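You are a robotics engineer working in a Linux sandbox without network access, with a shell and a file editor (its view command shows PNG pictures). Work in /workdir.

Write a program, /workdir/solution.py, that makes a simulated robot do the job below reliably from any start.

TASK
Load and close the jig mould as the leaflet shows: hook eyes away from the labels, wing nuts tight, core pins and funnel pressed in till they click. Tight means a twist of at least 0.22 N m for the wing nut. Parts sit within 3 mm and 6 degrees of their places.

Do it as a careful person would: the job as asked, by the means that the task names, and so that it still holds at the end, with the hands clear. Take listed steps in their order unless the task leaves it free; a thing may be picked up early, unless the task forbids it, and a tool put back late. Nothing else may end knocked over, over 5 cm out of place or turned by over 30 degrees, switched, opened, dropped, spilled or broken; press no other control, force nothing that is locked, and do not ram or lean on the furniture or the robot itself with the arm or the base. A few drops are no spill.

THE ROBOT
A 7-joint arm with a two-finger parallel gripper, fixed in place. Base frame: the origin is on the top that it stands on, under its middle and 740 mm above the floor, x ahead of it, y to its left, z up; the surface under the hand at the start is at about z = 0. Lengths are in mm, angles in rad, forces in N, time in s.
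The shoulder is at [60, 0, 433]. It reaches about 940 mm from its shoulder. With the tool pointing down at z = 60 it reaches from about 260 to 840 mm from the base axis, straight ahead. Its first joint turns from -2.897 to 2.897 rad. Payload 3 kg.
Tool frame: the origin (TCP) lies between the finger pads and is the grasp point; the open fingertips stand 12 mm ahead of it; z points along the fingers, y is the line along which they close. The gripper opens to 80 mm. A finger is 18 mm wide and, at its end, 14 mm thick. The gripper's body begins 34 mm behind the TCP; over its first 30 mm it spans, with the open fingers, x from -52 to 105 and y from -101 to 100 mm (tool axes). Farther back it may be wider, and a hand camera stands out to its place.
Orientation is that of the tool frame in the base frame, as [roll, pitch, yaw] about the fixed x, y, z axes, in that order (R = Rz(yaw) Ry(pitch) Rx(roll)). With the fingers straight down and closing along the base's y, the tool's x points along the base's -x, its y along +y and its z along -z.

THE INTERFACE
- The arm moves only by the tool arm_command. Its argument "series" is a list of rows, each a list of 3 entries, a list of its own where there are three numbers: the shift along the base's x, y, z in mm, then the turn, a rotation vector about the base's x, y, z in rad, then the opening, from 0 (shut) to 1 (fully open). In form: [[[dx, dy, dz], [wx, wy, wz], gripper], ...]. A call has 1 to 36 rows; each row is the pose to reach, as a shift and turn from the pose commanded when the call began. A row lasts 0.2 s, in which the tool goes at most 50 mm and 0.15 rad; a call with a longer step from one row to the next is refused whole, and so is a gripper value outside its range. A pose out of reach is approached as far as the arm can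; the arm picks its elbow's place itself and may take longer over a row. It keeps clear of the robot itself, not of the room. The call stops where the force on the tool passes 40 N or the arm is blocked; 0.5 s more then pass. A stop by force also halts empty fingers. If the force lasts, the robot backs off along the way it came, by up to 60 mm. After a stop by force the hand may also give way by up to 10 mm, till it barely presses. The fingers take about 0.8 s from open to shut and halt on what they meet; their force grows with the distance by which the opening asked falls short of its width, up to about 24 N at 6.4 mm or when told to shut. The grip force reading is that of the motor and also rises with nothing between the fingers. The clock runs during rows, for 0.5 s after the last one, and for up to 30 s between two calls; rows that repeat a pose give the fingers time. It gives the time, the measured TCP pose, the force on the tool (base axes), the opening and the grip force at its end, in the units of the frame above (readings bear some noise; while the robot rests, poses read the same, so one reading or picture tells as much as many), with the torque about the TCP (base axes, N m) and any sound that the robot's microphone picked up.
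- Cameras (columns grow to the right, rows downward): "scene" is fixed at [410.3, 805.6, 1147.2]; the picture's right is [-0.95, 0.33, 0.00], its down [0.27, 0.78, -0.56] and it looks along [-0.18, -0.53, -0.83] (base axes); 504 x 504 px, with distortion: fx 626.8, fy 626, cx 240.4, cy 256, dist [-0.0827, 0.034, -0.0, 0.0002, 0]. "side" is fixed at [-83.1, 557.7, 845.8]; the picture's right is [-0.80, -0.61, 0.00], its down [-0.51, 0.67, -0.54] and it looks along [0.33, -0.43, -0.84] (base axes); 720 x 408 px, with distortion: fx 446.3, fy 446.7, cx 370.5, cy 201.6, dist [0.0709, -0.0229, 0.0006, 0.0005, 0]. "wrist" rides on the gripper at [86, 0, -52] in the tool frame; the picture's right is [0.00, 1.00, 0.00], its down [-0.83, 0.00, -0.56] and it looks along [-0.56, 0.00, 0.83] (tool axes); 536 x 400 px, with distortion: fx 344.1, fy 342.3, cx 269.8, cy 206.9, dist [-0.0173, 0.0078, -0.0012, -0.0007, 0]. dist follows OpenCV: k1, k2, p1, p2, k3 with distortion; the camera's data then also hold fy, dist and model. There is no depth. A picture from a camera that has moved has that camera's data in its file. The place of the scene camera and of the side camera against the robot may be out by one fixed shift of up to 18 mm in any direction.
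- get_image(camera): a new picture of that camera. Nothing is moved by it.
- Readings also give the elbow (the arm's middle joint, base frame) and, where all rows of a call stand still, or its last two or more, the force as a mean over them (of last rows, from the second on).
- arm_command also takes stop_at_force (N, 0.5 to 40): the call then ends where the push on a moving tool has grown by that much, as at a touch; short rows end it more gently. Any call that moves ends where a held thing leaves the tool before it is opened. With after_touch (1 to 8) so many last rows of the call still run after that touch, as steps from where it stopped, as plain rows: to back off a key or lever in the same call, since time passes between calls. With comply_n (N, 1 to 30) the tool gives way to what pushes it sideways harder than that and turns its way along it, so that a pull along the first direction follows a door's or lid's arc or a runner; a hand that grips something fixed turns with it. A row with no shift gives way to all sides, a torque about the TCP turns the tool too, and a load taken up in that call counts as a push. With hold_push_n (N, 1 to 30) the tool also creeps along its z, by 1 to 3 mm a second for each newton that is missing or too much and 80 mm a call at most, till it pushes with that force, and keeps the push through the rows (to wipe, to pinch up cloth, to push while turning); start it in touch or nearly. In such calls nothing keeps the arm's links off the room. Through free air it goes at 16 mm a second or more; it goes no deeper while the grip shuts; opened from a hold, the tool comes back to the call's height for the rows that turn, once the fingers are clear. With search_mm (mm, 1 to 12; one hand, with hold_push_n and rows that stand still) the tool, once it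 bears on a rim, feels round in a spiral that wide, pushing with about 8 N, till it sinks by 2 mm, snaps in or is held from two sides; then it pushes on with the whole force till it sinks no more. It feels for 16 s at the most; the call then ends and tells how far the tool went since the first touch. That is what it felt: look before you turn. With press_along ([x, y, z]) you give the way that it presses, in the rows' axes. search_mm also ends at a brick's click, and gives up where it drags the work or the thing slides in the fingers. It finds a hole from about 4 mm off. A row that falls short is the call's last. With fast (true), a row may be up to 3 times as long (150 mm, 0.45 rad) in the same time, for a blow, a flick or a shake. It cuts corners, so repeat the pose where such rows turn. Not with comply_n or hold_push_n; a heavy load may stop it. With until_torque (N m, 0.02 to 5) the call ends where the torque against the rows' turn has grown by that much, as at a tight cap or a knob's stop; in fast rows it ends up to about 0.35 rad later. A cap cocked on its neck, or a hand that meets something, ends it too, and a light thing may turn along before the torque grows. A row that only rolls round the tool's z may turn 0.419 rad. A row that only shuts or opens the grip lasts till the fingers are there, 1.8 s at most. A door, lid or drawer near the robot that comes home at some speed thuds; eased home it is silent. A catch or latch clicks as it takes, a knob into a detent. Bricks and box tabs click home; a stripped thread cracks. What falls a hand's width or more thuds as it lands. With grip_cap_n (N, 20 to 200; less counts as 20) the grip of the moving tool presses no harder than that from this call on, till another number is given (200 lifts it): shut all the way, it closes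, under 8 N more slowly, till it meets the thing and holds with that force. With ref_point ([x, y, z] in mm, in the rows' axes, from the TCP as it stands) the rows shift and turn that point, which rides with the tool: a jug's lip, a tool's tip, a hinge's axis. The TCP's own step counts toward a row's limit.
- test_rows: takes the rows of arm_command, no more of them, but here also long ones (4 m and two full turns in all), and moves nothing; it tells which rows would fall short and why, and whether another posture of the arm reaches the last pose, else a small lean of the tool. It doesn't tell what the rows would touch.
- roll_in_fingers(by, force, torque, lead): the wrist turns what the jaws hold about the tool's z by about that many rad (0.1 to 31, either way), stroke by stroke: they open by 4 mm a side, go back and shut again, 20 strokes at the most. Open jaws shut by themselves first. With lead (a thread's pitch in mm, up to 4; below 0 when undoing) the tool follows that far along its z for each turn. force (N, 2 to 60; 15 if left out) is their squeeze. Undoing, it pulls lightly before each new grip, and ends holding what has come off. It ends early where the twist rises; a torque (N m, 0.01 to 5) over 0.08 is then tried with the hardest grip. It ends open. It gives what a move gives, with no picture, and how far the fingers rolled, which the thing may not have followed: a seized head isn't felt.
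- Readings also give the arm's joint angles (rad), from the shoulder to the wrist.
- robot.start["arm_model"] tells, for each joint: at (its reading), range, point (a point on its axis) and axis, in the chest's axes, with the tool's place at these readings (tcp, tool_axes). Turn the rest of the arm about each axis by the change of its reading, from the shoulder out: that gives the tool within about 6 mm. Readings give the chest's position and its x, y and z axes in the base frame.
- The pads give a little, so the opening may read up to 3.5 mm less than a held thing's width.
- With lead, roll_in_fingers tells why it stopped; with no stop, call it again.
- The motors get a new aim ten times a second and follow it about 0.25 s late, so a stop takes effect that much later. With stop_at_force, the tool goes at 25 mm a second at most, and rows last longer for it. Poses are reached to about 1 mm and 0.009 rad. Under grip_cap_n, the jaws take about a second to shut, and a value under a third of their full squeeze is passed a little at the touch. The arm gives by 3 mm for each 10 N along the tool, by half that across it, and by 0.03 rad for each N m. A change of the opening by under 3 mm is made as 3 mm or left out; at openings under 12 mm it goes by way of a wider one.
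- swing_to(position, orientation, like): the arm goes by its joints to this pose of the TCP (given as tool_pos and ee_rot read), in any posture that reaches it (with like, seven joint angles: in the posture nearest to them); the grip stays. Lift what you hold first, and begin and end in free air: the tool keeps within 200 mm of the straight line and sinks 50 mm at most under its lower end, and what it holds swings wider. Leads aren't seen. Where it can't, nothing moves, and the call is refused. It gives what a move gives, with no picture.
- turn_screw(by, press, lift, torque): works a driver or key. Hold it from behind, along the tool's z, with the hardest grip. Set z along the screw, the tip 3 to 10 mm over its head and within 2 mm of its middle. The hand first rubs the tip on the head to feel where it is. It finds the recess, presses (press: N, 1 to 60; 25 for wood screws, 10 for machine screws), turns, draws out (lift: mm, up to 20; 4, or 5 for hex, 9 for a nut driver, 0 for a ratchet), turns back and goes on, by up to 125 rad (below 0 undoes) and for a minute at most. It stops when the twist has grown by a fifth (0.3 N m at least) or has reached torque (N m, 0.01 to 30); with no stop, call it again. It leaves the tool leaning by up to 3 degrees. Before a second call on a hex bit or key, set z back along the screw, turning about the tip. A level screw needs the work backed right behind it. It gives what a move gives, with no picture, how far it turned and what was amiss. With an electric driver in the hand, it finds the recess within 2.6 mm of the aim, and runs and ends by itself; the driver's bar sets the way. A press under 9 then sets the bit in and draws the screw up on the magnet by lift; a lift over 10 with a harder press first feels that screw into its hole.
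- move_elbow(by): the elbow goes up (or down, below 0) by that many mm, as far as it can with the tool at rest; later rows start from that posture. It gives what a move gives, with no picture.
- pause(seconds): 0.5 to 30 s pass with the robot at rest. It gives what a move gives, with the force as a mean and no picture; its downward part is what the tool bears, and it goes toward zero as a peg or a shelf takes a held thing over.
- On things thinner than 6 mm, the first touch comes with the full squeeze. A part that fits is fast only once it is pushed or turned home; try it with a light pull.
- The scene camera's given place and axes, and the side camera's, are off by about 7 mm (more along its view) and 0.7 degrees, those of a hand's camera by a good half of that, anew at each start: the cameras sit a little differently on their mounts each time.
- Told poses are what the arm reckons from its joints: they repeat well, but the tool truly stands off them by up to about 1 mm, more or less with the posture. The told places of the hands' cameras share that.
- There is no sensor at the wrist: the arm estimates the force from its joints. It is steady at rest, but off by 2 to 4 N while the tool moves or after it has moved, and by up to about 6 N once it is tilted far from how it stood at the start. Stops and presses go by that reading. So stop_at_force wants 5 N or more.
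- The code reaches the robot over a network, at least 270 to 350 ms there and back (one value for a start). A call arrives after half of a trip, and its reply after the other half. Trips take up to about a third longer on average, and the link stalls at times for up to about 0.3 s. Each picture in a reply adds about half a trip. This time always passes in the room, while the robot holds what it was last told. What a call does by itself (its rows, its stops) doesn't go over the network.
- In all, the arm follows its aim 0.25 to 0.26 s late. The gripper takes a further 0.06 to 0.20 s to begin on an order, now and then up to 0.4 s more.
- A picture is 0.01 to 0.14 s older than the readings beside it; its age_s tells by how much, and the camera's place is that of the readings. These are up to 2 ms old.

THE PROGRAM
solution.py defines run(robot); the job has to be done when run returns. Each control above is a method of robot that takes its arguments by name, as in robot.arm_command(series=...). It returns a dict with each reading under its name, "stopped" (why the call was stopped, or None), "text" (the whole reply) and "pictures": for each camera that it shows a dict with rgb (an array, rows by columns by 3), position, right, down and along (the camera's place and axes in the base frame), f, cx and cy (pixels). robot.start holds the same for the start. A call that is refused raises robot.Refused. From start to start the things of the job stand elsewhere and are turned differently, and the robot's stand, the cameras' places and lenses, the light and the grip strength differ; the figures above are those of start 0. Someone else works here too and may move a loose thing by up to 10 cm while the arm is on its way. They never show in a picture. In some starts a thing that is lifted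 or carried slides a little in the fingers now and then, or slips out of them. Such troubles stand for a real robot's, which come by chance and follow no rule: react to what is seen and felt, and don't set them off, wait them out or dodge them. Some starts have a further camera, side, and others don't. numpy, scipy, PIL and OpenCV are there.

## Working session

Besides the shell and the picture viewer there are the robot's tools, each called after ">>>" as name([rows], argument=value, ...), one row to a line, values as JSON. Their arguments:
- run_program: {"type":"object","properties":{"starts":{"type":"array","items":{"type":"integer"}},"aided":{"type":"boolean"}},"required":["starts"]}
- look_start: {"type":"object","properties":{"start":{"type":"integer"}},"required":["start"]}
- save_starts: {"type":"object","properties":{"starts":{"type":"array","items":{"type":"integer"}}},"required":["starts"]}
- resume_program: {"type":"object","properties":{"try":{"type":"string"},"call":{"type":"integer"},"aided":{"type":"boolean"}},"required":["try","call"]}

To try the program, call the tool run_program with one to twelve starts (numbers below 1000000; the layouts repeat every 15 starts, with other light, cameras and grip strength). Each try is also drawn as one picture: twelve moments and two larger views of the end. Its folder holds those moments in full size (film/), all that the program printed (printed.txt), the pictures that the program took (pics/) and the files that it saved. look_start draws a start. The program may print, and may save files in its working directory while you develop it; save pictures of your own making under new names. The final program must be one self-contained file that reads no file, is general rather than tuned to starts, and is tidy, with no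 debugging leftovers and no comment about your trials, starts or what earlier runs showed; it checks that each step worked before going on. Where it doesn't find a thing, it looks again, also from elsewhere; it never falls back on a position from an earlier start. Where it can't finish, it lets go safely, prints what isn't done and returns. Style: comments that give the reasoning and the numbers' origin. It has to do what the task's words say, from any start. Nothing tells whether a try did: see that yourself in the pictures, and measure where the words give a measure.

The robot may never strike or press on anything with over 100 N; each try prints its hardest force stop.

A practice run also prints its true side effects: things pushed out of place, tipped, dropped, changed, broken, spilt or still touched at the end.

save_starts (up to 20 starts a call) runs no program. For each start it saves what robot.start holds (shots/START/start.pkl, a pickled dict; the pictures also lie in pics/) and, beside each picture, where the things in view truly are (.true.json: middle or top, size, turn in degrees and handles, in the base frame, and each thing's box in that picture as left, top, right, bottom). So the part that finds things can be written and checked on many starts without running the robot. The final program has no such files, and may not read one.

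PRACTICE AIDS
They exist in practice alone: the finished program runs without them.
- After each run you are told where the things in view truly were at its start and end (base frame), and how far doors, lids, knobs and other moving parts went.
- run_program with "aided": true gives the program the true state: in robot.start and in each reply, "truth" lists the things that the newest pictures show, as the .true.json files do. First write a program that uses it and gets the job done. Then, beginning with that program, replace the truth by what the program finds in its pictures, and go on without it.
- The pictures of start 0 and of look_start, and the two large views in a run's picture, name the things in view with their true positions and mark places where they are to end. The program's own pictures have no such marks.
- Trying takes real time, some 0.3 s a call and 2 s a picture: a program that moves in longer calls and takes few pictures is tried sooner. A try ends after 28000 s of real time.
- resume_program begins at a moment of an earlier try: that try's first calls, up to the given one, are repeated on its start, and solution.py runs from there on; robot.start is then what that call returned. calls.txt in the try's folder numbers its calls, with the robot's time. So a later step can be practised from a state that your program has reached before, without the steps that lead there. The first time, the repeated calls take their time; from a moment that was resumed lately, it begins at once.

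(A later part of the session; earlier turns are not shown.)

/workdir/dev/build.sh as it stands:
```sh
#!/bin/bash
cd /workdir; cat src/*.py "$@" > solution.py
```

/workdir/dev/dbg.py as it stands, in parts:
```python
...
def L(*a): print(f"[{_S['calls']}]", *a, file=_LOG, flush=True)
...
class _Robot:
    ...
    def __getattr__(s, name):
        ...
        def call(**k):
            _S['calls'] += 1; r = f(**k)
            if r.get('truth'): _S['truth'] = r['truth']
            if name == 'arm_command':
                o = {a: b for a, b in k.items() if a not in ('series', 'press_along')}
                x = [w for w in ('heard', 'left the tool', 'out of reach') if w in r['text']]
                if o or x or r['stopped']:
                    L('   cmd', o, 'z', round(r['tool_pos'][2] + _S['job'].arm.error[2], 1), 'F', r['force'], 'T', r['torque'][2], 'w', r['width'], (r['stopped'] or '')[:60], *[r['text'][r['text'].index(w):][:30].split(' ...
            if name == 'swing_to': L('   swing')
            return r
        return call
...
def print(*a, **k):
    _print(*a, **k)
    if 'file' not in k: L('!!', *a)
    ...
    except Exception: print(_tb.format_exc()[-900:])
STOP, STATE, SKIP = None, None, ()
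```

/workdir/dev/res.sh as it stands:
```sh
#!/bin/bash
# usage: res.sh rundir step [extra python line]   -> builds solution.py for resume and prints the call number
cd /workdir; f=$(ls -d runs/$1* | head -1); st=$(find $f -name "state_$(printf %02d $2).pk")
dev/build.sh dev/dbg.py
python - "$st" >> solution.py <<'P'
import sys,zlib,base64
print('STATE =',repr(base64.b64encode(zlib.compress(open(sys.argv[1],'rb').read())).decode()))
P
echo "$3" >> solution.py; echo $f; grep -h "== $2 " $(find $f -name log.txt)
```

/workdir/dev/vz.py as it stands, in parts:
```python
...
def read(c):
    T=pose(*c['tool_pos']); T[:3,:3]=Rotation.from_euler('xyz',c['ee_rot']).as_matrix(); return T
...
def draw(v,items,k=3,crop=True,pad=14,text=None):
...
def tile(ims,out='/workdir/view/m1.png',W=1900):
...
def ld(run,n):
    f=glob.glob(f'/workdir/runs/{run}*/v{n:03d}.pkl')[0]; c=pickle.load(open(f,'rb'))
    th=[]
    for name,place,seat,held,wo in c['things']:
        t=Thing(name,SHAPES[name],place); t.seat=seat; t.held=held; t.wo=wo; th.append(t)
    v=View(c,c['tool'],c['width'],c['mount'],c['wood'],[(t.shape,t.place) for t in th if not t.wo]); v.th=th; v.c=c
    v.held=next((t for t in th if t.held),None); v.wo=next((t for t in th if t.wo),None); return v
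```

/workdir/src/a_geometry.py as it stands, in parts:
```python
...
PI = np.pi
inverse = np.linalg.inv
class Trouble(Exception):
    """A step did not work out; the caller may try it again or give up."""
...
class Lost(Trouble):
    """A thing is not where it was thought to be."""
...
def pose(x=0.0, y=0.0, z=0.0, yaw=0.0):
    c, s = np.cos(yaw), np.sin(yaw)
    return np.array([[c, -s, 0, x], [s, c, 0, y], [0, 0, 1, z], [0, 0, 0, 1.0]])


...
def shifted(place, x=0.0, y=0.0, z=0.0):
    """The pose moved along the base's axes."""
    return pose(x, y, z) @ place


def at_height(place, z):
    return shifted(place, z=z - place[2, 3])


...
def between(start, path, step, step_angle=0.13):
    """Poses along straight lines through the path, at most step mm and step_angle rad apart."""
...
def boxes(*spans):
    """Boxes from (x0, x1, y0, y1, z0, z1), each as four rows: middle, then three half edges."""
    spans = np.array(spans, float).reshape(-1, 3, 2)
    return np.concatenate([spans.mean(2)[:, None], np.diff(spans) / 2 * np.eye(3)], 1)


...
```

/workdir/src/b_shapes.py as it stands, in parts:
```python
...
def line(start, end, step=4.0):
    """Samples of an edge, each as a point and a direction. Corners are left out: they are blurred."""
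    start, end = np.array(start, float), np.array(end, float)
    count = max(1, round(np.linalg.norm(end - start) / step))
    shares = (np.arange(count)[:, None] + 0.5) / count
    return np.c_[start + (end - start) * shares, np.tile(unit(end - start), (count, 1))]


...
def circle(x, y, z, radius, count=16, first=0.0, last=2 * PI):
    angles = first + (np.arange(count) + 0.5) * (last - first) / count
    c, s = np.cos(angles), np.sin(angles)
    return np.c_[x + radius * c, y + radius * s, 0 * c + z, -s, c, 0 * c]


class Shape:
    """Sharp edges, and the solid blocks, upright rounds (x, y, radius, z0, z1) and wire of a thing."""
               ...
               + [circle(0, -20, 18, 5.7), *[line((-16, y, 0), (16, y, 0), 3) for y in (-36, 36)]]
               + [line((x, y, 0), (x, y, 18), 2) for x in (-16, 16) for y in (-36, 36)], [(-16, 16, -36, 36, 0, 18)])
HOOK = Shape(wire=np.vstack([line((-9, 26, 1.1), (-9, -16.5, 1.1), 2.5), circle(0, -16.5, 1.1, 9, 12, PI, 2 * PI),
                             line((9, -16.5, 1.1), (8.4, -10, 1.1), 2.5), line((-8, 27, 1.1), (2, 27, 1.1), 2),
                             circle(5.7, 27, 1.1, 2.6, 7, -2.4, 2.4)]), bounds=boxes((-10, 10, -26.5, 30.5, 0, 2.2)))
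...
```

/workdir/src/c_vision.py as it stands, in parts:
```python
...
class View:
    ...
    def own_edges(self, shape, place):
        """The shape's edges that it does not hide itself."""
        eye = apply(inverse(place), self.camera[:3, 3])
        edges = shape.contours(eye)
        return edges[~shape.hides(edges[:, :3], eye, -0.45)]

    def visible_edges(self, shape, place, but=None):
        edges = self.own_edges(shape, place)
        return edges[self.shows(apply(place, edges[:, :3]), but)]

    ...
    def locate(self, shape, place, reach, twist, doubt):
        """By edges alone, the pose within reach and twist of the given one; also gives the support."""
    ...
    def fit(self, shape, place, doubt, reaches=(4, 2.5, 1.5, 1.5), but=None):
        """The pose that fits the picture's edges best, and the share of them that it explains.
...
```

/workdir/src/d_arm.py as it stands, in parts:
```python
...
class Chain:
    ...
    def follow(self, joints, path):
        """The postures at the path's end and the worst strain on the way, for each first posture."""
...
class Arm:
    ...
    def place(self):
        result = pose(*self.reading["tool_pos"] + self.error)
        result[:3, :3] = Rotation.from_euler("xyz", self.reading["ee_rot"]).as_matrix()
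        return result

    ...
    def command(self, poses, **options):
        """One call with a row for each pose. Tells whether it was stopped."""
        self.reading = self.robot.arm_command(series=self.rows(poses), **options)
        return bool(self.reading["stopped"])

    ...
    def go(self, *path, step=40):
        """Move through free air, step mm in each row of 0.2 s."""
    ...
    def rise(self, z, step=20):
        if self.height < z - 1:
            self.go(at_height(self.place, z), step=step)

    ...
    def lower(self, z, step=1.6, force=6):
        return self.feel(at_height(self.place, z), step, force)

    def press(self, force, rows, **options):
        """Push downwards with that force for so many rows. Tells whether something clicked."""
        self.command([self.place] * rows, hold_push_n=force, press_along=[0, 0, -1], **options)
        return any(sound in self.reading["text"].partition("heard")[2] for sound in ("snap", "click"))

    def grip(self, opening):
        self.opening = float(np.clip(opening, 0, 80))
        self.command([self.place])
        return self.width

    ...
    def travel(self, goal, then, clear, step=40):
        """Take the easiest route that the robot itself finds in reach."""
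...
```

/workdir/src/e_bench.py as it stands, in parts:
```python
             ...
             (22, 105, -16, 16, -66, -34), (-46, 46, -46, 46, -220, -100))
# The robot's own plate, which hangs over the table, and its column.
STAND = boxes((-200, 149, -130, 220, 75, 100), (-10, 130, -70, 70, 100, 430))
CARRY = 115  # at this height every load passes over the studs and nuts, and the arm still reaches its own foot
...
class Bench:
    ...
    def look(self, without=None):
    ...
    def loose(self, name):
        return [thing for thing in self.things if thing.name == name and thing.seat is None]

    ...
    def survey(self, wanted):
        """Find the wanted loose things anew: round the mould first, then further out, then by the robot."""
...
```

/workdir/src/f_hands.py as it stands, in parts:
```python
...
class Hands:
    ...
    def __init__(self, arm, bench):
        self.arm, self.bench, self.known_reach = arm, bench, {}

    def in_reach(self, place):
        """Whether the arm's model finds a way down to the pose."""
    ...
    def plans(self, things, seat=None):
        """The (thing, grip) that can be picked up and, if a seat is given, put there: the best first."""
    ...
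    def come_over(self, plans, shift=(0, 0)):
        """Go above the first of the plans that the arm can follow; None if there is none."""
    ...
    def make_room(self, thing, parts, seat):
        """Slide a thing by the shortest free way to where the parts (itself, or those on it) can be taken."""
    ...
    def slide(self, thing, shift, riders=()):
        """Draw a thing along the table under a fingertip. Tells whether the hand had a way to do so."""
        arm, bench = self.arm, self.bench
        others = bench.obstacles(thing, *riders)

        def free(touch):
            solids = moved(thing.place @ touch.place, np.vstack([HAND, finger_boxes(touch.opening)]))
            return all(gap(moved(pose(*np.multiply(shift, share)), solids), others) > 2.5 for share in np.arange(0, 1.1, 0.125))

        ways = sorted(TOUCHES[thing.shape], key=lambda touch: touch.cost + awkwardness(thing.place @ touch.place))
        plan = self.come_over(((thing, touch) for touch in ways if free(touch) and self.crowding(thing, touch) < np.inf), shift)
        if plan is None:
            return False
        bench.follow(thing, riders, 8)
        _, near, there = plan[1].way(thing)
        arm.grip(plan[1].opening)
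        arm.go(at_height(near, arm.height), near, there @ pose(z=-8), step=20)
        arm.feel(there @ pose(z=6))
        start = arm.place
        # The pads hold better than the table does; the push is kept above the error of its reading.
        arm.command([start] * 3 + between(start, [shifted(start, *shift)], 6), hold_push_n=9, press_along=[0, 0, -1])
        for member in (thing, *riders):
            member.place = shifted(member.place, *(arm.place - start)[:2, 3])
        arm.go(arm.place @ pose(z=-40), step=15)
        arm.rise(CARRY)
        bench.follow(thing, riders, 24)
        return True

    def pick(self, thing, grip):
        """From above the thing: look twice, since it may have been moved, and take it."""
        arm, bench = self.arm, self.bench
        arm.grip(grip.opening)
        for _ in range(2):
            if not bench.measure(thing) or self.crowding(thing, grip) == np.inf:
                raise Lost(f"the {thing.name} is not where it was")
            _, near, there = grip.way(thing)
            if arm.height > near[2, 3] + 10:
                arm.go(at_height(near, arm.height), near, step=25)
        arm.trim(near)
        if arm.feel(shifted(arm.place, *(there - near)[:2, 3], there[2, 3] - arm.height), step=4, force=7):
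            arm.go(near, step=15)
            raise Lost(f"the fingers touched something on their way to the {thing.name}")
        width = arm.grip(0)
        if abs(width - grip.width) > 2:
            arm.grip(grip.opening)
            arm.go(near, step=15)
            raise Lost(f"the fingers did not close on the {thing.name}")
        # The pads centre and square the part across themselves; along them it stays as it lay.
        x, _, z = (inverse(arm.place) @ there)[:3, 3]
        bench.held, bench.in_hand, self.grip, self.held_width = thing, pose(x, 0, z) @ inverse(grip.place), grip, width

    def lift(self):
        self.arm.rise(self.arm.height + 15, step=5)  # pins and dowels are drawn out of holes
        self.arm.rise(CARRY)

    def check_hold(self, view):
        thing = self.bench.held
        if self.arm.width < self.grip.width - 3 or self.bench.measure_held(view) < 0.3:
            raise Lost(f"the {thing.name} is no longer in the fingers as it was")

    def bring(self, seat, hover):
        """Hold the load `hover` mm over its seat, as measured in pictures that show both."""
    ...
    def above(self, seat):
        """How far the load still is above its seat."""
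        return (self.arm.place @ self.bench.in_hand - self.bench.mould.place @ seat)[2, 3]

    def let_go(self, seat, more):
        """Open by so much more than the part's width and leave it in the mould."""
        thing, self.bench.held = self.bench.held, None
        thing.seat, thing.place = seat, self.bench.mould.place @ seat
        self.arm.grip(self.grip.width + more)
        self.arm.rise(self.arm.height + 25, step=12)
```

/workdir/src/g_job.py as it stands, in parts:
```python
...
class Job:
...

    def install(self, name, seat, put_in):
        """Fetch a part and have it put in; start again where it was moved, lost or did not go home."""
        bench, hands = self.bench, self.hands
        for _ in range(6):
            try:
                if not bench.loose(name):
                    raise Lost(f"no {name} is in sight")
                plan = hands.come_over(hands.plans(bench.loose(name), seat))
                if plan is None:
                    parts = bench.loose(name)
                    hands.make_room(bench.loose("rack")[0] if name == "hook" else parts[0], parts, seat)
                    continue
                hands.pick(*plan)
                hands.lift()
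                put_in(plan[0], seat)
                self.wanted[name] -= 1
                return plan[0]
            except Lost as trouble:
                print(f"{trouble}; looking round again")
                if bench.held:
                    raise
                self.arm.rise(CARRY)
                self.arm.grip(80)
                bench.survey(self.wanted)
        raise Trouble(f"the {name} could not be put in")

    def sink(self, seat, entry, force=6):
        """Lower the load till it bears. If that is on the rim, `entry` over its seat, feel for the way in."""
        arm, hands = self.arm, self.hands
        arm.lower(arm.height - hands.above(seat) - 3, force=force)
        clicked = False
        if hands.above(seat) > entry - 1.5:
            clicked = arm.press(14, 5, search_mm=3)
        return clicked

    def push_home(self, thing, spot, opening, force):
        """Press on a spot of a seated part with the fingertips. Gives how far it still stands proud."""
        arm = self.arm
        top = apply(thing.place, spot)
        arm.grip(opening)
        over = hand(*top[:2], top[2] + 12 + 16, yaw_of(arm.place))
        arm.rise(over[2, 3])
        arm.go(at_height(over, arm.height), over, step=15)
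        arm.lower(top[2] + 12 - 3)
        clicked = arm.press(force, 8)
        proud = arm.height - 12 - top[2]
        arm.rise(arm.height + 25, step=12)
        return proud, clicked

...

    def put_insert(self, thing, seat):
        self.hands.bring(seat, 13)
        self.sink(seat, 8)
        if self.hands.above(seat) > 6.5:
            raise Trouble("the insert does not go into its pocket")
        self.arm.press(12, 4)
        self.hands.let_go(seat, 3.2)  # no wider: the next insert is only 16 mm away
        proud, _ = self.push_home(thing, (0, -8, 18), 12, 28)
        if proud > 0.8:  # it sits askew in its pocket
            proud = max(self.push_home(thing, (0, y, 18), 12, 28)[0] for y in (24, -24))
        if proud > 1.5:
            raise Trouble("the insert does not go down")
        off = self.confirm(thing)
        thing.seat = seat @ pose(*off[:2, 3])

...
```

View /workdir/view/m1.png

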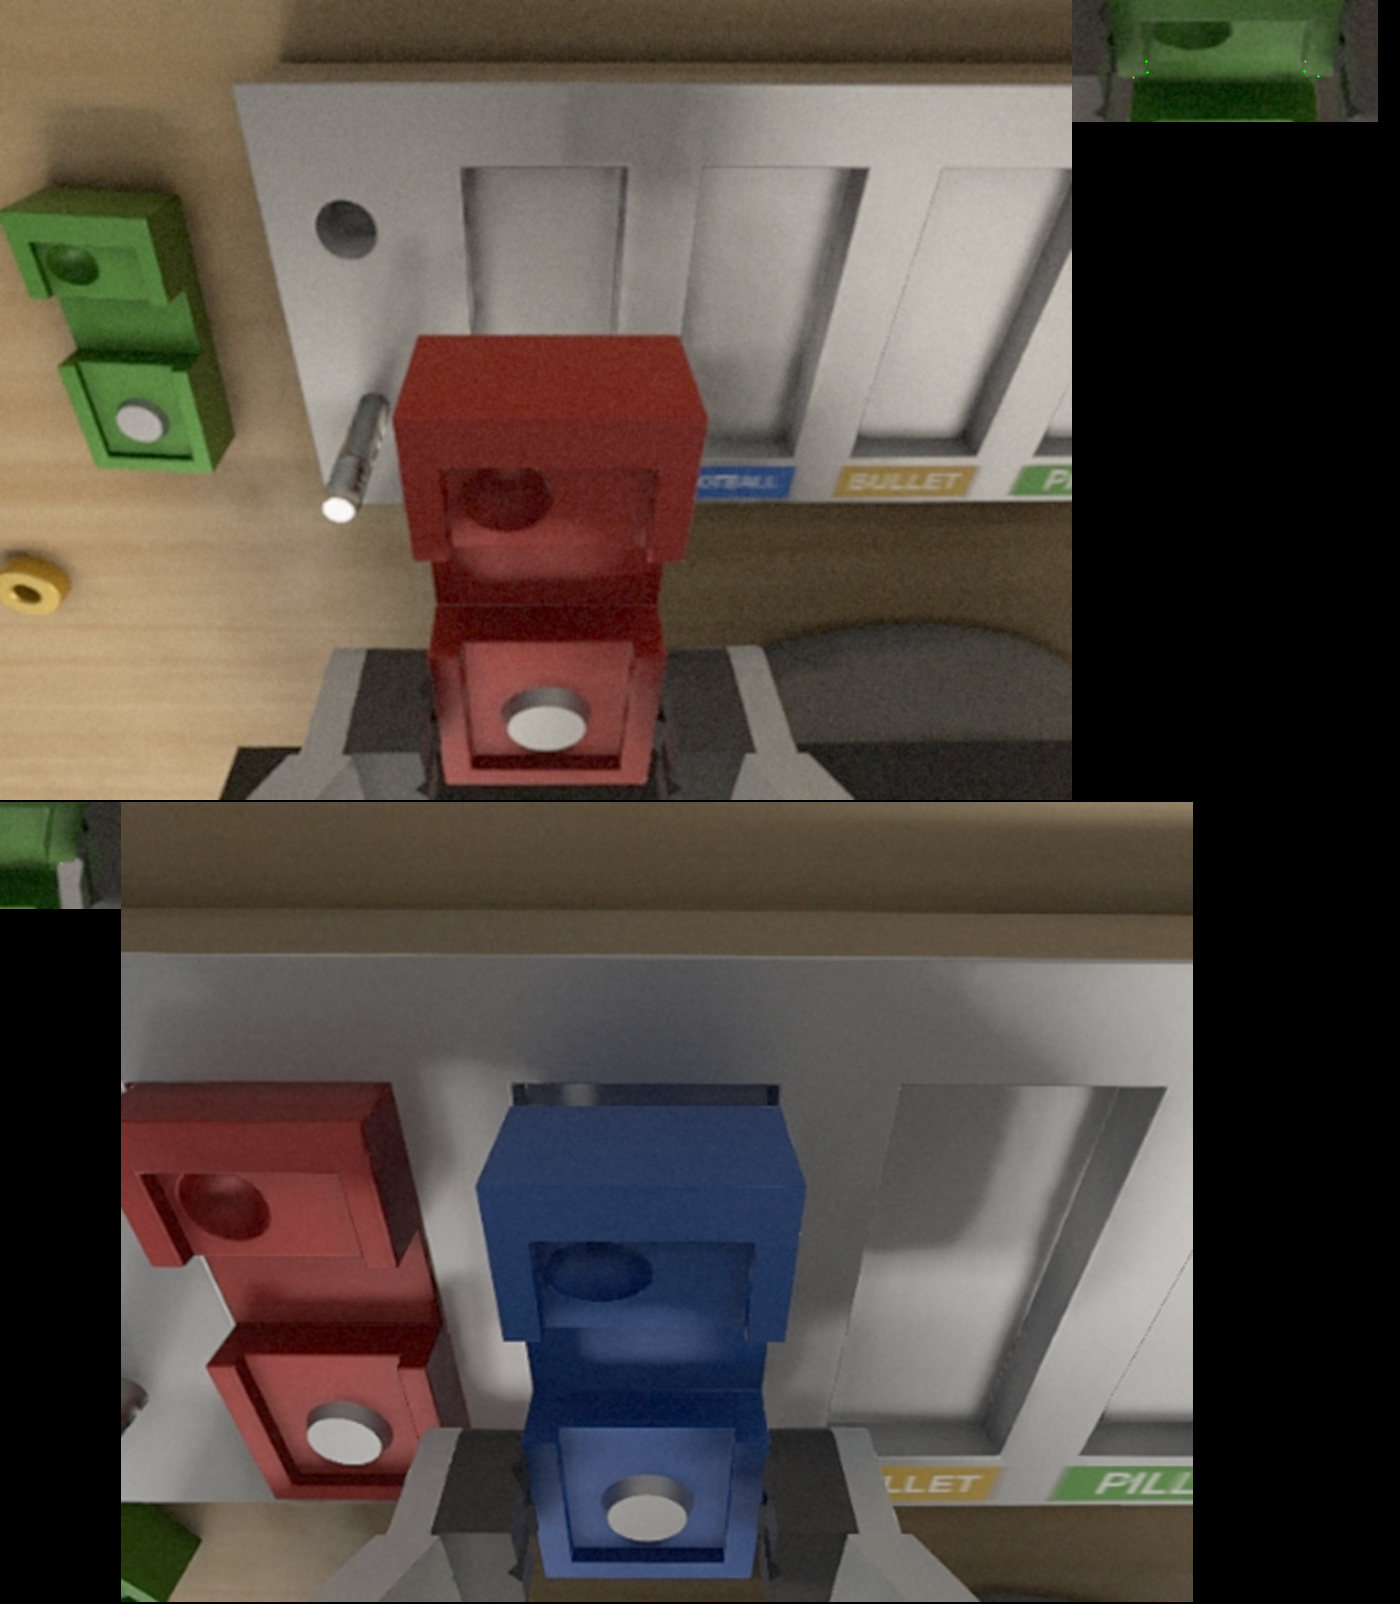

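```bash
cd /workdir; cat > dev/ed.py <<'E'
def sub(f,a,b,n=1):
    f='/workdir/'+f; s=open(f).read(); assert s.count(a)>=1,(f,a); open(f,'w').write(s.replace(a,b) if n==0 else s.replace(a,b,n))
def cut(f,a,b,new):
    f='/workdir/'+f; s=open(f).read(); i=s.index(a); j=s.index(b,i+1) if b else len(s); open(f,'w').write(s[:i]+new+s[j:])
E
cd dev; python - <<'E'
from ed import *
cut('src/d_arm.py','    def press(self','    def grip(self','''    def press(self, force, rows, path=(), **options):
        """Push downwards with that force for so many rows, then along the path. Tells whether it clicked."""
        self.command([self.place] * rows + list(path), hold_push_n=force, press_along=[0, 0, -1], **options)
        return any(sound in self.reading["text"].partition("heard")[2] for sound in ("snap", "click"))

    def ease(self):
        """Take the push off slowly, so that nothing springs: the arm gives 0.3 mm for each newton."""
        if self.reading["force"][2] > 5:
            self.command(between(self.place, [shifted(self.place, z=0.3 * (self.reading["force"][2] - 2))], 2))

''')
sub('src/f_hands.py','''        start = arm.place
        # The pads hold better than the table does; the push is kept above the error of its reading.
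        arm.command([start] * 3 + between(start, [shifted(start, *shift)], 6), hold_push_n=9, press_along=[0, 0, -1])
''','''        start = arm.place
        # The pads hold better than the table does; the push is kept above the error of its reading.
        arm.press(9, 3)
        for goal in between(start, [shifted(start, *shift)], 16):
            if arm.height < start[2, 3] - 5:  # the fingertip is slipping off
                break
            arm.press(9, 0, between(arm.place, [at_height(goal, arm.height)], 4))
        arm.ease()
''')
sub('src/f_hands.py','''        bench.follow(thing, riders, 24)
''','''        bench.follow(thing, riders, 30)
''')
sub('src/f_hands.py','''        self.arm.grip(self.grip.width + more)
''','''        self.arm.ease()
        self.arm.grip(self.grip.width + more)
''')
sub('src/f_hands.py','''    def let_go(self, seat, more):''','''    def put_back(self):
        """Set the load down where it was taken from."""
        arm, bench, thing = self.arm, self.bench, self.bench.held
        there = self.origin @ inverse(bench.in_hand)
        arm.rise(CARRY)
        bench.travel(at_height(there, CARRY), [there])
        arm.go(shifted(there, z=20), step=20)
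        arm.lower(there[2, 3] - 3)
        thing.place, bench.held = self.origin, None
        arm.grip(self.grip.opening)
        arm.go(arm.place @ pose(z=-40), step=15)

    def let_go(self, seat, more):''')
sub('src/f_hands.py','''        bench.held, bench.in_hand, self.grip, self.held_width = thing, pose(x, 0, z) @ inverse(grip.place), grip, width
''','''        bench.held, bench.in_hand, self.grip, self.origin = thing, pose(x, 0, z) @ inverse(grip.place), grip, thing.place
''')
sub('src/f_hands.py','''        self.arm, self.bench, self.known_reach = arm, bench, {}
''','''        self.arm, self.bench, self.known_reach = arm, bench, {}
        self.grip = self.origin = None  # how the load is held, and where it was taken from
''')
sub('src/g_job.py','''        proud = arm.height - 12 - top[2]
''','''        proud = arm.height - 12 - top[2]
        arm.ease()
''')
cut('src/g_job.py','    def put_insert(self','        self.hands.let_go(seat, 3.2)','''    def put_insert(self, thing, seat):
        arm, bench = self.arm, self.bench
        self.hands.bring(seat, 13)
        self.sink(seat, 8)
        if self.hands.above(seat) > 6.5:
            raise Trouble("the insert does not go into its pocket")
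        arm.press(12, 4)
        self.hands.check_hold(bench.look())
        along = thing.place[:3, 1]
        if abs(along[2]) > 0.04:  # one end has met the rim and tipped it between the pads: draw that end off
            arm.press(8, 0, between(arm.place, [shifted(arm.place, *-2.5 * np.sign(along[2]) * along[:2])], 1))
''')
sub('dev/dbg.py',"""            if name == 'swing_to': L('   swing')
""","""            if name == 'swing_to': L('   swing', r['joint angles'])
            if name == 'test_rows' and 'short' in r['text'] and TESTS: L('   test', len(k['series']), r['text'][:330].replace('\\n', ' '))
""")
sub('dev/dbg.py','STOP, STATE, SKIP = None, None, ()','STOP, STATE, SKIP, TESTS = None, None, (), True')
E
./res.sh 033_start15 3
```

```text
runs/033_start15
[114] == 3 insert 3 t 193.4 cpu 57 wall 203
```

>>> resume_program(try="runs/033_start15", call=114, aided=true)

```text
start 15: the program ran to its end; ended at 242 s after 33 calls; force stops 0; side effects: jm insert2 is still touched; picture: runs/037_start15/film.png
truly, at the start (base frame, mm): mould base middle [245.0, 65.0, 32.0], turned -90.0 degrees; cavity insert middle [176.0, 350.0, 9.0], turned -70.0 degrees; heavy jig hook middle [206.0, -156.0, 19.0], turned -107.0 degrees; cavity insert middle [388.0, 281.0, 9.0], turned -69.0 degrees; heavy jig hook middle [192.0, -202.0, 19.0], turned -107.0 degrees; cavity insert middle [433.0, 347.0, 9.0], turned -102.0 degrees; heavy jig hook middle [178.0, -248.0, 19.0], turned -107.0 degrees; cavity insert middle [162.0, 242.0, 9.0], turned -67.0 degrees; heavy jig hook middle [165.0, -294.0, 19.0], turned -107.0 degrees; dowel pin middle [358.0, -174.0, 27.0], turned -85.0 degrees; dowel pin middle [361.0, -222.0, 27.0], turned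 -85.0 degrees; mould cover middle [421.0, 62.0, 16.0], turned -87.0 degrees; thick washer middle [190.0, 421.0, 4.0], turned -96.0 degrees; thick washer middle [256.0, 437.0, 4.0], turned -118.0 degrees; wing nut middle [314.0, 334.0, 11.0], turned -49.0 degrees; wing nut middle [335.0, 413.0, 11.0], turned -106.0 degrees
truly, at the end (base frame, mm): mould base middle [245.0, 67.0, 32.0], turned -90.0 degrees; cavity insert middle [245.0, 139.0, 27.0], turned -90.0 degrees; heavy jig hook middle [206.0, -156.0, 19.0], turned -107.0 degrees; cavity insert middle [245.0, 91.0, 27.0], turned -90.0 degrees; heavy jig hook middle [192.0, -202.0, 19.0], turned -107.0 degrees; cavity insert middle [365.0, 114.0, 106.0], turned -93.0 degrees; heavy jig hook middle [178.0, -248.0, 19.0], turned -107.0 degrees; cavity insert middle [162.0, 242.0, 9.0], turned -67.0 degrees; heavy jig hook middle [165.0, -294.0, 19.0], turned -107.0 degrees; dowel pin middle [358.0, -174.0, 27.0], turned -85.0 degrees; dowel pin middle [361.0, -222.0, 27.0], turned -85.0 degrees; mould cover middle [421.0, 62.0, 16.0], turned -87.0 degrees; thick washer middle [190.0, 421.0, 4.0], turned -96.0 degrees; thick washer middle [256.0, 437.0, 4.0], turned -118.0 degrees; wing nut middle [314.0, 334.0, 11.0], turned -49.0 degrees; wing nut middle [335.0, 413.0, 11.0], turned -106.0 degrees
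Stopped: no way to the seat of the yellow insert. Not done: insert 3, insert 4, hook 1, hook 2, hook 3, hook 4, putting the hooks' rack back, dowel 1, dowel 2, the cover, washer 1, washer 2, wing nut 1, running wing nut 1 down, wing nut 2, tightening the wing nuts, core pin 1, core pin 2, core pin 3, core pin 4, the funnel, clearing the hand.
```

```bash
cd /workdir; cut -c1-400 $(ls -d runs/* | tail -1)/log.txt
```

```text
[114] == 3 insert 3 t 193.7 cpu 0 wall 97
[120]  v24 measure yellow insert True err [-0.2  1.3 -0. ] 0.0
[122]  v25 measure yellow insert True err [-0.3  1.5 -0. ] 0.0
[124]    cmd {'stop_at_force': 7} z 23.4 F [-0.8, -1.4, 0.9] T 0.18 w 47.8 
[125]  picked yellow insert [   0.    25.    23.5 -180.    11.5  -90. ] w 31.2 q [ 0.99  0.83 -0.24  2.21 -0.08  0.02  1.14]
[130]    swing [0.298, 0.332, 0.037, 2.793, -0.485, 0.017, 0.92]
[131]    swing [0.021, 0.361, 0.215, 2.737, -0.946, 0.086, 1.267]
[132]    swing [-0.421, 0.452, 0.595, 2.684, -1.279, 0.253, 1.496]
[133]    swing [-0.908, 0.756, 1.011, 2.662, -1.545, 0.613, 1.59]
[134]    test 7 would fall short: row 5, 6 (row 5: the arm would meet the robot's body; short by 9.0 mm and 0.017 rad; another posture of the arm reaches the last pose)
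[135]    test 7 would fall short: row 5, 6 (row 5: the arm would meet the robot's body; short by 9.0 mm and 0.017 rad; another posture of the arm reaches the last pose)
[136]    test 7 would fall short: row 5, 6 (row 5: the arm would meet the robot's body; short by 8.0 mm and 0.017 rad; another posture of the arm reaches the last pose)
[137]    test 8 would fall short: row 6, 7 (row 6: the arm would meet the robot's body; short by 7.0 mm and 0.017 rad; another posture of the arm reaches the last pose)
[140]    swing [-0.62, 0.476, 0.665, 2.677, -1.326, 0.3, 1.361]
[141]    swing [-0.166, 0.368, 0.269, 2.723, -1.009, 0.119, 1.148]
[142]    swing [0.157, 0.333, 0.03, 2.786, -0.593, 0.019, 0.834]
[143]    swing [0.332, 0.326, -0.003, 2.815, -0.005, -0.005, 0.389]
[144]    swing [0.508, 0.335, -0.047, 2.786, 0.538, 0.024, -0.019]
[145]    swing [0.817, 0.368, -0.26, 2.728, 0.997, 0.101, -0.365]
[146]    swing [1.255, 0.469, -0.641, 2.679, 1.306, 0.278, -0.571]
[147]    test 6 would fall short: row 4, 5 (row 4: the arm would meet the robot's body; short by 9.0 mm and 0.017 rad; another posture of the arm reaches the last pose)
[147] !! Stopped: no way to the seat of the yellow insert. Not done: insert 3, insert 4, hook 1, hook 2, hook 3, hook 4, putting the hooks' rack back, dowel 1, dowel 2, the cover, washer 1, washer 2, wing nut 1, running wing nut 1 down, wing nut 2, tightening the wing nuts, core pin 1, core pin 2, core pin 3, core pin 4, the funnel, clearing the hand.
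```

```bash
cd /workdir/dev; python - <<'E'
from ed import *
sub('src/e_bench.py','''# The robot's own plate, which hangs over the table, and its column.
STAND = boxes((-200, 149, -130, 220, 75, 100), (-10, 130, -70, 70, 100, 430))''','''# The robot's own plate, which hangs over the table, and its column with the 30 mm that the controller keeps.
STAND = boxes((-200, 149, -130, 220, 75, 100), (-10, 162, -60, 60, 115, 430), (-10, 135, -100, 100, 115, 430))''')
cut('src/g_job.py','    def install(self','    def sink(self','''    def install(self, name, seat, put_in):
        """Fetch a part and have it put in; start again where it was moved, lost or did not go home."""
        bench, hands = self.bench, self.hands
        dead_ends = []  # grips in which the seat was out of reach
        for _ in range(8):
            try:
                parts = bench.loose(name)
                if not parts:
                    raise Lost(f"no {name} is in sight")
                plan = hands.come_over(plan for plan in hands.plans(parts, seat) if plan not in dead_ends)
                if plan is None:
                    hands.make_room(bench.loose("rack")[0] if name == "hook" else parts[0], parts, seat)
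                    continue
                hands.pick(*plan)
                hands.lift()
                put_in(plan[0], seat)
                self.wanted[name] -= 1
                return
            except NoWay as trouble:
                if not bench.held:
                    raise
                print(f"{trouble}; taking it in another way")
                dead_ends.append(plan)
                hands.put_back()
            except Lost as trouble:
                print(f"{trouble}; looking round again")
                if bench.held:
                    raise
                self.arm.rise(CARRY)
                self.arm.grip(80)
                bench.survey(self.wanted)
        raise Trouble(f"the {name} could not be put in")

''')
E
./res.sh 033_start15 3
```

```text
runs/033_start15
[114] == 3 insert 3 t 193.4 cpu 57 wall 203
```

>>> resume_program(try="runs/033_start15", call=114, aided=true)

```text
start 15: the program ran to its end; ended at 374 s after 116 calls; force stops 0; side effects: none; picture: runs/038_start15/film.png
truly, at the start (base frame, mm): mould base middle [245.0, 65.0, 32.0], turned -90.0 degrees; cavity insert middle [176.0, 350.0, 9.0], turned -70.0 degrees; heavy jig hook middle [206.0, -156.0, 19.0], turned -107.0 degrees; cavity insert middle [388.0, 281.0, 9.0], turned -69.0 degrees; heavy jig hook middle [192.0, -202.0, 19.0], turned -107.0 degrees; cavity insert middle [433.0, 347.0, 9.0], turned -102.0 degrees; heavy jig hook middle [178.0, -248.0, 19.0], turned -107.0 degrees; cavity insert middle [162.0, 242.0, 9.0], turned -67.0 degrees; heavy jig hook middle [165.0, -294.0, 19.0], turned -107.0 degrees; dowel pin middle [358.0, -174.0, 27.0], turned -85.0 degrees; dowel pin middle [361.0, -222.0, 27.0], turned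 -85.0 degrees; mould cover middle [421.0, 62.0, 16.0], turned -87.0 degrees; thick washer middle [190.0, 421.0, 4.0], turned -96.0 degrees; thick washer middle [256.0, 437.0, 4.0], turned -118.0 degrees; wing nut middle [314.0, 334.0, 11.0], turned -49.0 degrees; wing nut middle [335.0, 413.0, 11.0], turned -106.0 degrees
truly, at the end (base frame, mm): mould base middle [245.0, 67.0, 32.0], turned -90.0 degrees; cavity insert middle [245.0, 139.0, 27.0], turned -90.0 degrees; heavy jig hook middle [206.0, -156.0, 19.0], turned -107.0 degrees; cavity insert middle [245.0, 91.0, 27.0], turned -90.0 degrees; heavy jig hook middle [243.0, 139.0, 35.0], turned -90.0 degrees; cavity insert middle [245.0, 43.0, 27.0], turned -90.0 degrees; heavy jig hook middle [178.0, -248.0, 19.0], turned -107.0 degrees; cavity insert middle [245.0, -5.0, 27.0], turned -90.0 degrees; heavy jig hook middle [165.0, -294.0, 19.0], turned -107.0 degrees; dowel pin middle [358.0, -174.0, 27.0], turned -85.0 degrees; dowel pin middle [361.0, -222.0, 27.0], turned -85.0 degrees; mould cover middle [421.0, 62.0, 16.0], turned -87.0 degrees; thick washer middle [190.0, 421.0, 4.0], turned -96.0 degrees; thick washer middle [256.0, 437.0, 4.0], turned -118.0 degrees; wing nut middle [314.0, 334.0, 11.0], turned -49.0 degrees; wing nut middle [335.0, 413.0, 11.0], turned -106.0 degrees
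Stopped: the hook does not lie in its place. Not done: hook 1, hook 2, hook 3, hook 4, putting the hooks' rack back, dowel 1, dowel 2, the cover, washer 1, washer 2, wing nut 1, running wing nut 1 down, wing nut 2, tightening the wing nuts, core pin 1, core pin 2, core pin 3, core pin 4, the funnel, clearing the hand.
```

```bash
cd /workdir; cat > dev/lg.sh <<'E'
#!/bin/bash
# lg.sh [run prefix] : compact log
cd /workdir; d=$(ls -d runs/$1* | tail -1); echo $d
sed -e 's/stopped in row \([0-9]*\): the force on the tool changed.*/TOUCH\1/; s/stopped in row \([0-9]*\): the force on the tool passed.*/LIMIT\1/; s/stop_at_force/sf/; s/hold_push_n/hp/; s/[{}'"'"']//g; s/  */ /g; s/\[ /[/g; s/ \]/]/g' $d/log.txt | cut -c1-${W:-150}
E
chmod +x dev/lg.sh; dev/lg.sh | grep -v -e ' mould 0' -e 'measure .* True' | tail -150
```

```text
runs/038_start15
[114] == 3 insert 3 t 193.7 cpu 0 wall 0
[122] cmd sf: 7 z 23.7 F [-1.0, 0.0, -0.1] T 0.01 w 47.8 
[123] picked yellow insert [0. -26. 23.5 180. 0. 90.] w 31.5 q [0.39 0.82 0.27 2.18 -0.89 0.25 -1.49]
[128] v26 held 0.88 [-0.8 -0.1 0.2 -0.1 0.1 0.4] err [-0.5 0.9 -0.] 0.3
[131] v27 held 0.84 [-0.9 -0.1 0.2 -0.1 0.2 0.4] err [-0.1 0.7 -0.3] -0.4
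[132] cmd sf: 6 z 46.6 F [0.3, 0.9, 0.3] T -0.02 w 31.5 TOUCH8
[133] cmd hp: 12 z 44.0 F [-4.5, 1.7, 6.3] T 0.05 w 31.5 
[134] v28 held 0.72 [-1.4 -0. -0.1 -0. 4.1 0.] err [-0.2 0.8 0.4] 0.0
[135] cmd hp: 8 z 42.2 F [0.3, 1.7, 5.4] T 0.17 w 31.5 
[135] let go at 2.5
[141] cmd sf: 6 z 51.1 F [0.0, -0.1, 1.5] T 0.0 w 12.2 TOUCH10
[142] cmd hp: 28 z 48.4 F [6.1, 2.1, 30.2] T 0.04 w 12.2 
[144] pushed 0.1 False
[147] v29 inspect [0.5 -0.2 -0.4 0.3 -0.1 0.6] err [0.4 1.2 0.8] -0.5
[147] == 4 insert 4 t 245.4 cpu 3 wall 37
[148] slide green insert [160.9 243.2 0. -0. 0. -67.1] [0. 50.]
[152] v30 follow green insert [162.1 243.3 -0. 0. 0. -67.1] err [0.1 1.3 -0.] -0.1
[155] cmd sf: 6 z 29.9 F [0.1, -0.7, 1.3] T -0.04 w 0.0 TOUCH8
[156] cmd hp: 9 z 29.8 F [0.5, -3.1, 10.4] T -0.06 w 0.0 
[157] cmd hp: 9 z 29.9 F [1.3, -4.6, 7.4] T -0.02 w 0.0 
[158] cmd hp: 9 z 29.9 F [0.0, -5.2, 9.9] T -0.12 w 0.0 
[159] cmd hp: 9 z 29.8 F [0.1, -2.8, 11.2] T -0.09 w 0.0 
[160] cmd hp: 9 z 30.0 F [2.7, -4.6, 7.2] T -0.09 w 0.0 
[165] v31 follow green insert [161.7 292.5 -0. 0. 0. -66.9] err [-0.3 0.5 -0.] 0.1
[165] slid green insert [0. 50.] True
[172] cmd sf: 7 z 24.3 F [0.0, -0.3, 0.9] T 0.09 w 47.8 
[173] picked green insert [0. 25. 23.5 180. 0. 90.] w 30.9 q [1.44 0.76 -0.41 2.62 -0.96 -0.34 -1.48]
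[178] swing [0.099, 0.375, 0.248, 2.721, -1.031, 0.105, -1.979]
[181] v34 held 0.89 [0.2 -0. 0.7 -0. -0.1 0.] err [-0.8 0.4 -0.3] 0.4
[184] v35 held 0.81 [0.2 -0. 0.8 0.1 -0.3 0.] err [-0.6 0.3 0.6] -0.0
[185] cmd sf: 6 z 50.6 F [-0.1, 1.2, 0.4] T -0.04 w 30.9 TOUCH6
[186] cmd hp: 14, search_mm: 3 z 43.5 F [0.6, 0.1, 1.2] T -0.18 w 30.9 stopped in row 5: it sank and bears again, or is held from t
[187] cmd hp: 12 z 43.5 F [0.5, -0.4, 7.3] T -0.19 w 30.9 
[188] v36 held 0.85 [0.6 -0. 0.7 0. -0.7 0.1] err [0.1 0.6 0.5] -0.3
[189] cmd hp: 8 z 42.8 F [-5.4, -0.2, 8.3] T -0.09 w 30.9 
[189] let go at 2.0
[195] cmd sf: 6 z 51.2 F [-0.1, -0.9, 0.7] T -0.03 w 12.0 TOUCH11
[196] cmd hp: 28 z 47.8 F [-2.6, -5.3, 30.1] T -0.09 w 12.0 
[198] pushed -0.6 False
[201] v37 inspect [-0.1 -0. 0.1 -0.2 0. -0.1] err [-0.1 0.6 0.2] -0.2
[201] == 5 hook 1 t 332.9 cpu 8 wall 109
[210] cmd sf: 7 z 28.2 F [-0.6, 1.8, 3.3] T -0.04 w 16.4 
[211] picked hook [-9. 6.5 10.2 180. 0. 90.] w 0.5 q [-1.31 0.69 0.12 2.56 -2.53 0.13 -1.54]
[216] v40 held 0.73 [-0.7 -0.1 -0.1 0.1 -0.1 -0.1] err [-0.3 0.3 0.5] -0.1
[219] v41 held 0.68 [-1.9 -0.2 2.9 0.2 7.7 -0.1] err [-0.5 0.6 -3.9] -0.1
[221] v42 held 0.77 [-1.9 -0.2 2.9 0.2 7.7 -0.2] err [-0.4 0.5 -4.] 0.5
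[223] v43 held 0.78 [-1.9 -0.2 2.9 0.3 7.7 -0.2] err [-0.8 0.7 -3.8] 0.6
[225] cmd sf: 6 z 47.1 F [0.2, 0.4, 1.0] T -0.11 w 0.5 
[225] let go at 0.3
[230] v44 inspect None err [-0.8 0.7 0.3] 0.2
[230] !! Stopped: the hook does not lie in its place. Not done: hook 1, hook 2, hook 3, hook 4, putting the hooks rack back, dowel 1, dowel 2, the cov
```

```bash
cd /workdir; dev/build.sh; cd dev; python - <<'E'
from vz import *
ims=[]
for n in (40,41,43):
    v=ld('038',n); t=v.held; ims.append(draw(v,[(t.shape,t.place)],k=3,pad=20,text=str(n)))
v=ld('038',44); t=v.wo; ims.append(draw(v,[(t.shape,t.place)],k=4,pad=20,text='44'))
print(v.locate(t.shape,t.place,5,.2,[2,2,.5,.01,.01,.05]), len(v.visible_edges(t.shape,t.place)), len(v.own_edges(t.shape,t.place)),t.place[:3,3])
tile(ims,W=1500)
E
```

```text
(array([[  0.  ,   1.  ,   0.  , 242.21],
       [ -1.  ,   0.  ,   0.  , 139.62],
       [  0.  ,   0.  ,   1.  ,  34.  ],
       [  0.  ,   0.  ,   0.  ,   1.  ]]), 0.0) 0 88 [242.21 139.62  34.  ]
```

View /workdir/view/m1.png

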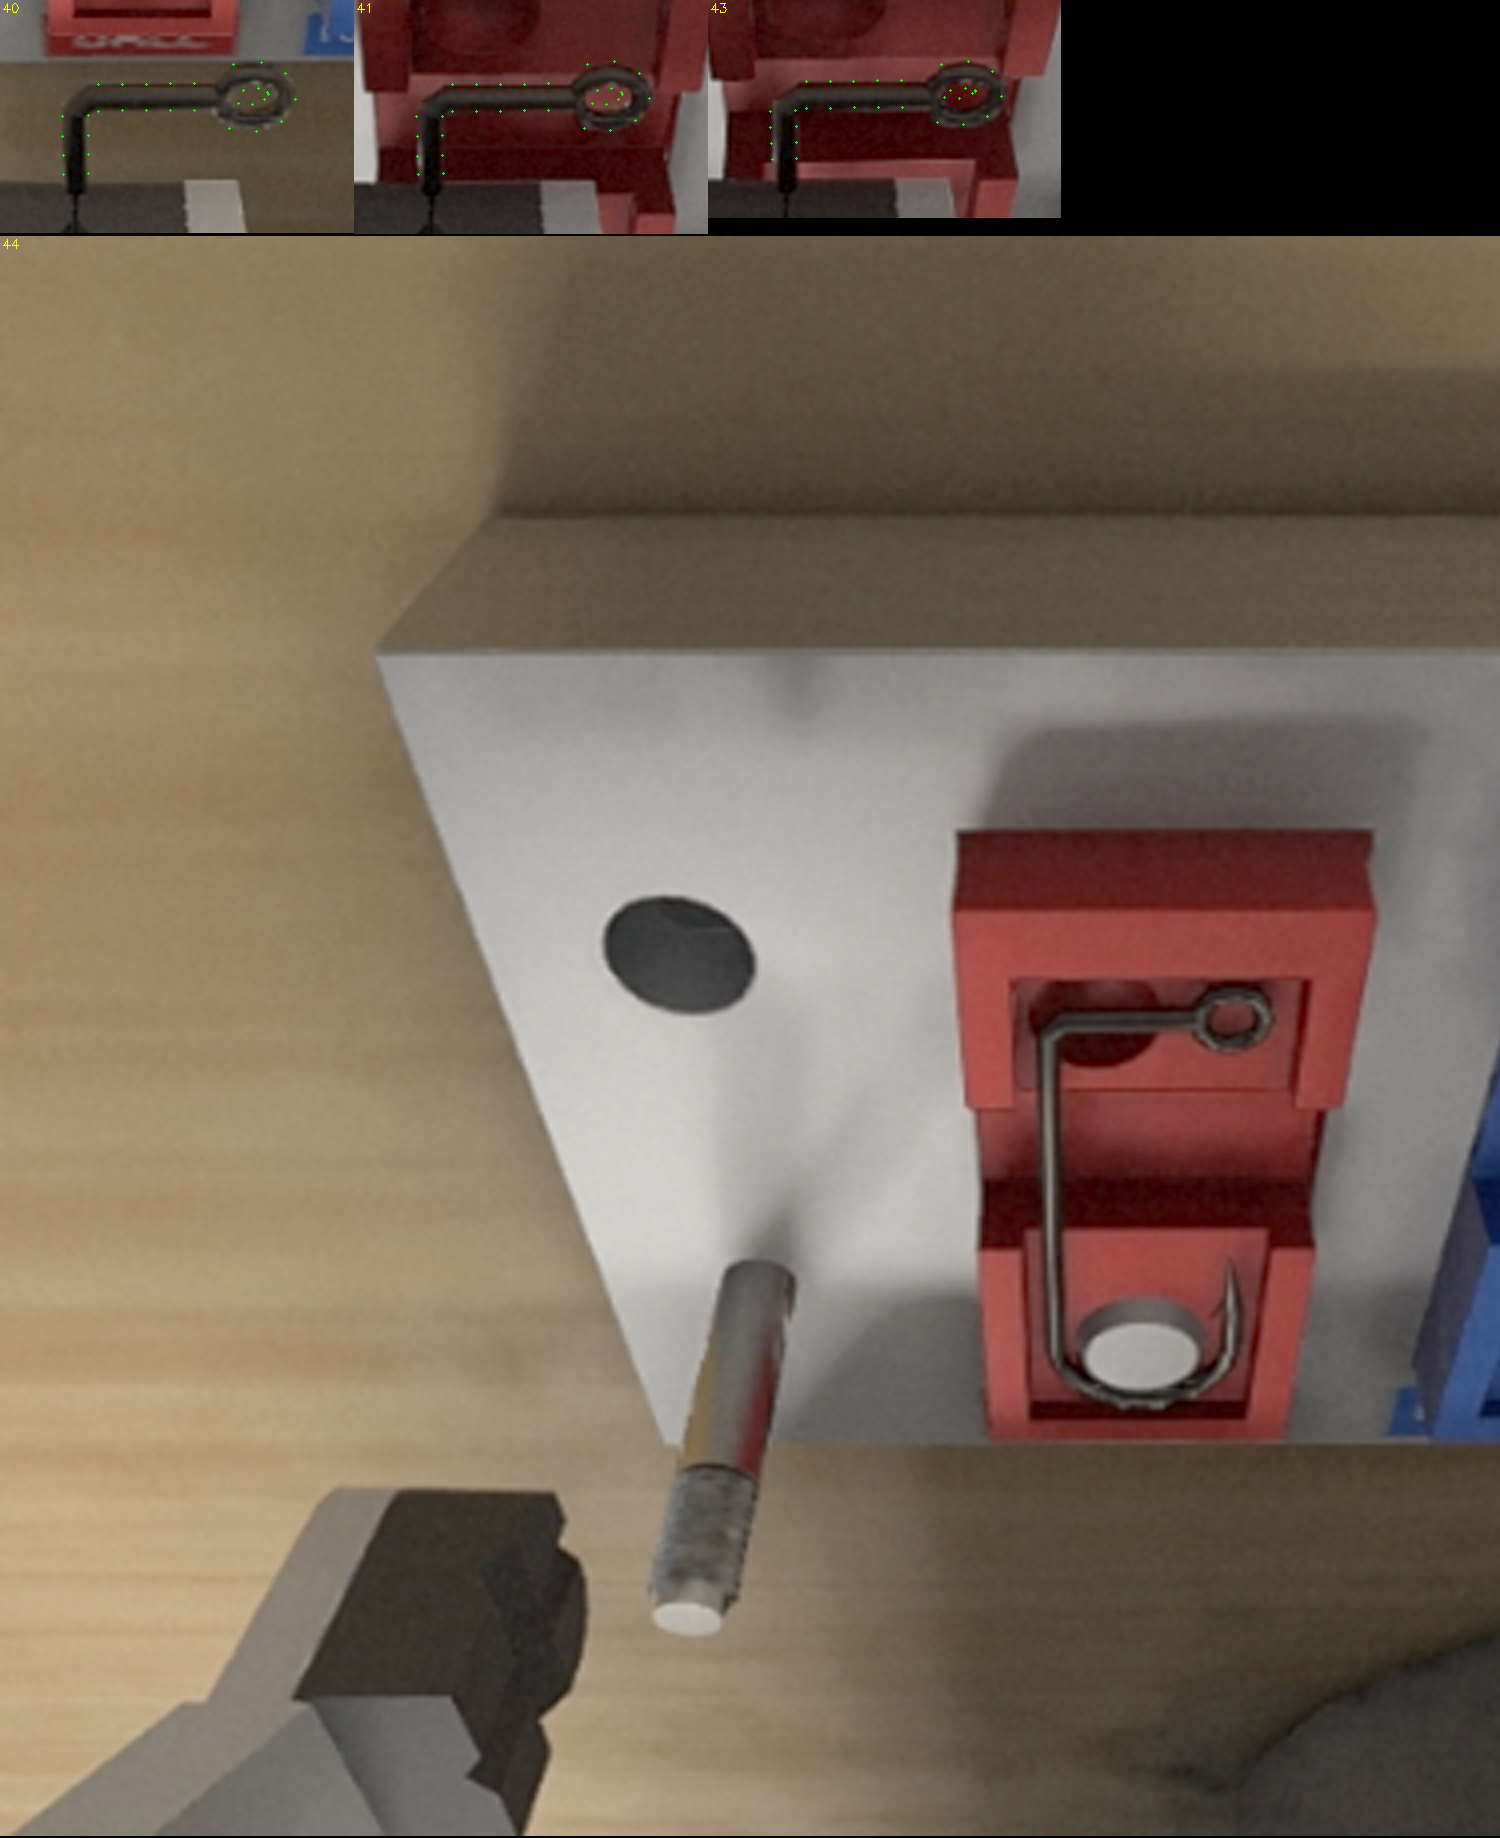

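```bash
cd /workdir/dev; python - <<'E'
from ed import *
sub('src/b_shapes.py','''for y in (-36, 36)], [(-16, 16, -36, 36, 0, 18)])''','''for y in (-36, 36)],
               [(-16, 16, -36, 36, 0, 15), (-16, 16, -36, -31.8, 0, 18), (-16, 16, 29.2, 36, 0, 18)],
               bounds=boxes((-16, 16, -36, 36, 0, 18)))''')
E
./build.sh; python - <<'E'
from vz import *
V=[ld('038',n) for n in (38,39,40,41,42,43,44)]
prior=V[2].c['in_hand']
for wr in (.7,.8,.9,1.,1.1):
  for er,ex in ((2.6,5.7),(2.9,5.7),(2.9,6)):
    S.WIRE_RADIUS=wr
    H=Shape(wire=np.vstack([line((-9, 26, 1.1), (-9, -16.5, 1.1), 2.5), circle(0, -16.5, 1.1, 9, 12, PI, 2 * PI),
        line((9, -16.5, 1.1), (8.4, -10, 1.1), 2.5), line((-8, 27, 1.1), (2, 27, 1.1), 2), circle(ex, 27, 1.1, er, 7, -2.4, 2.4)]), bounds=HOOK.boxes)
    o=[]
    for v in V:
        if v.held: o.append(v.fit(H,v.tool@prior,[.3,.6,.4,.012,.008,.008],but=v.held.place)[1])
        else: o.append(v.locate(H,v.wo.place,3,.1,[2,2,.5,.01,.01,.05])[1])
    print(wr,er,ex,np.round(o,2),round(np.mean(o),3))
E
```

```text
0.7 2.6 5.7 [0.76 0.86 0.51 0.8  0.83 0.83 0.79] 0.768
0.7 2.9 5.7 [0.74 0.87 0.86 0.8  0.74 0.74 0.78] 0.789
0.7 2.9 6 [0.8  0.79 0.8  0.88 0.79 0.76 0.78] 0.802
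0.8 2.6 5.7 [0.83 0.87 0.6  0.74 0.77 0.74 0.74] 0.755
0.8 2.9 5.7 [0.82 0.75 0.74 0.67 0.83 0.77 0.67] 0.75
0.8 2.9 6 [0.83 0.74 0.69 0.61 0.68 0.61 0.77] 0.705
0.9 2.6 5.7 [0.94 0.86 0.61 0.7  0.74 0.71 0.75] 0.758
0.9 2.9 5.7 [0.92 0.86 0.75 0.89 0.74 0.71 0.74] 0.801
0.9 2.9 6 [0.9  0.84 0.79 0.74 0.74 0.77 0.76] 0.789
1.0 2.6 5.7 [0.9  0.85 0.71 0.74 0.77 0.83 0.78] 0.794
1.0 2.9 5.7 [0.91 0.86 0.84 0.71 0.76 0.83 0.82] 0.818
1.0 2.9 6 [0.91 0.85 0.87 0.83 0.83 0.86 0.83] 0.853
1.1 2.6 5.7 [0.88 0.84 0.73 0.67 0.67 0.78 0.73] 0.76
1.1 2.9 5.7 [0.89 0.82 0.78 0.64 0.67 0.67 0.8 ] 0.754
1.1 2.9 6 [0.86 0.82 0.79 0.74 0.82 0.76 0.78] 0.796
```

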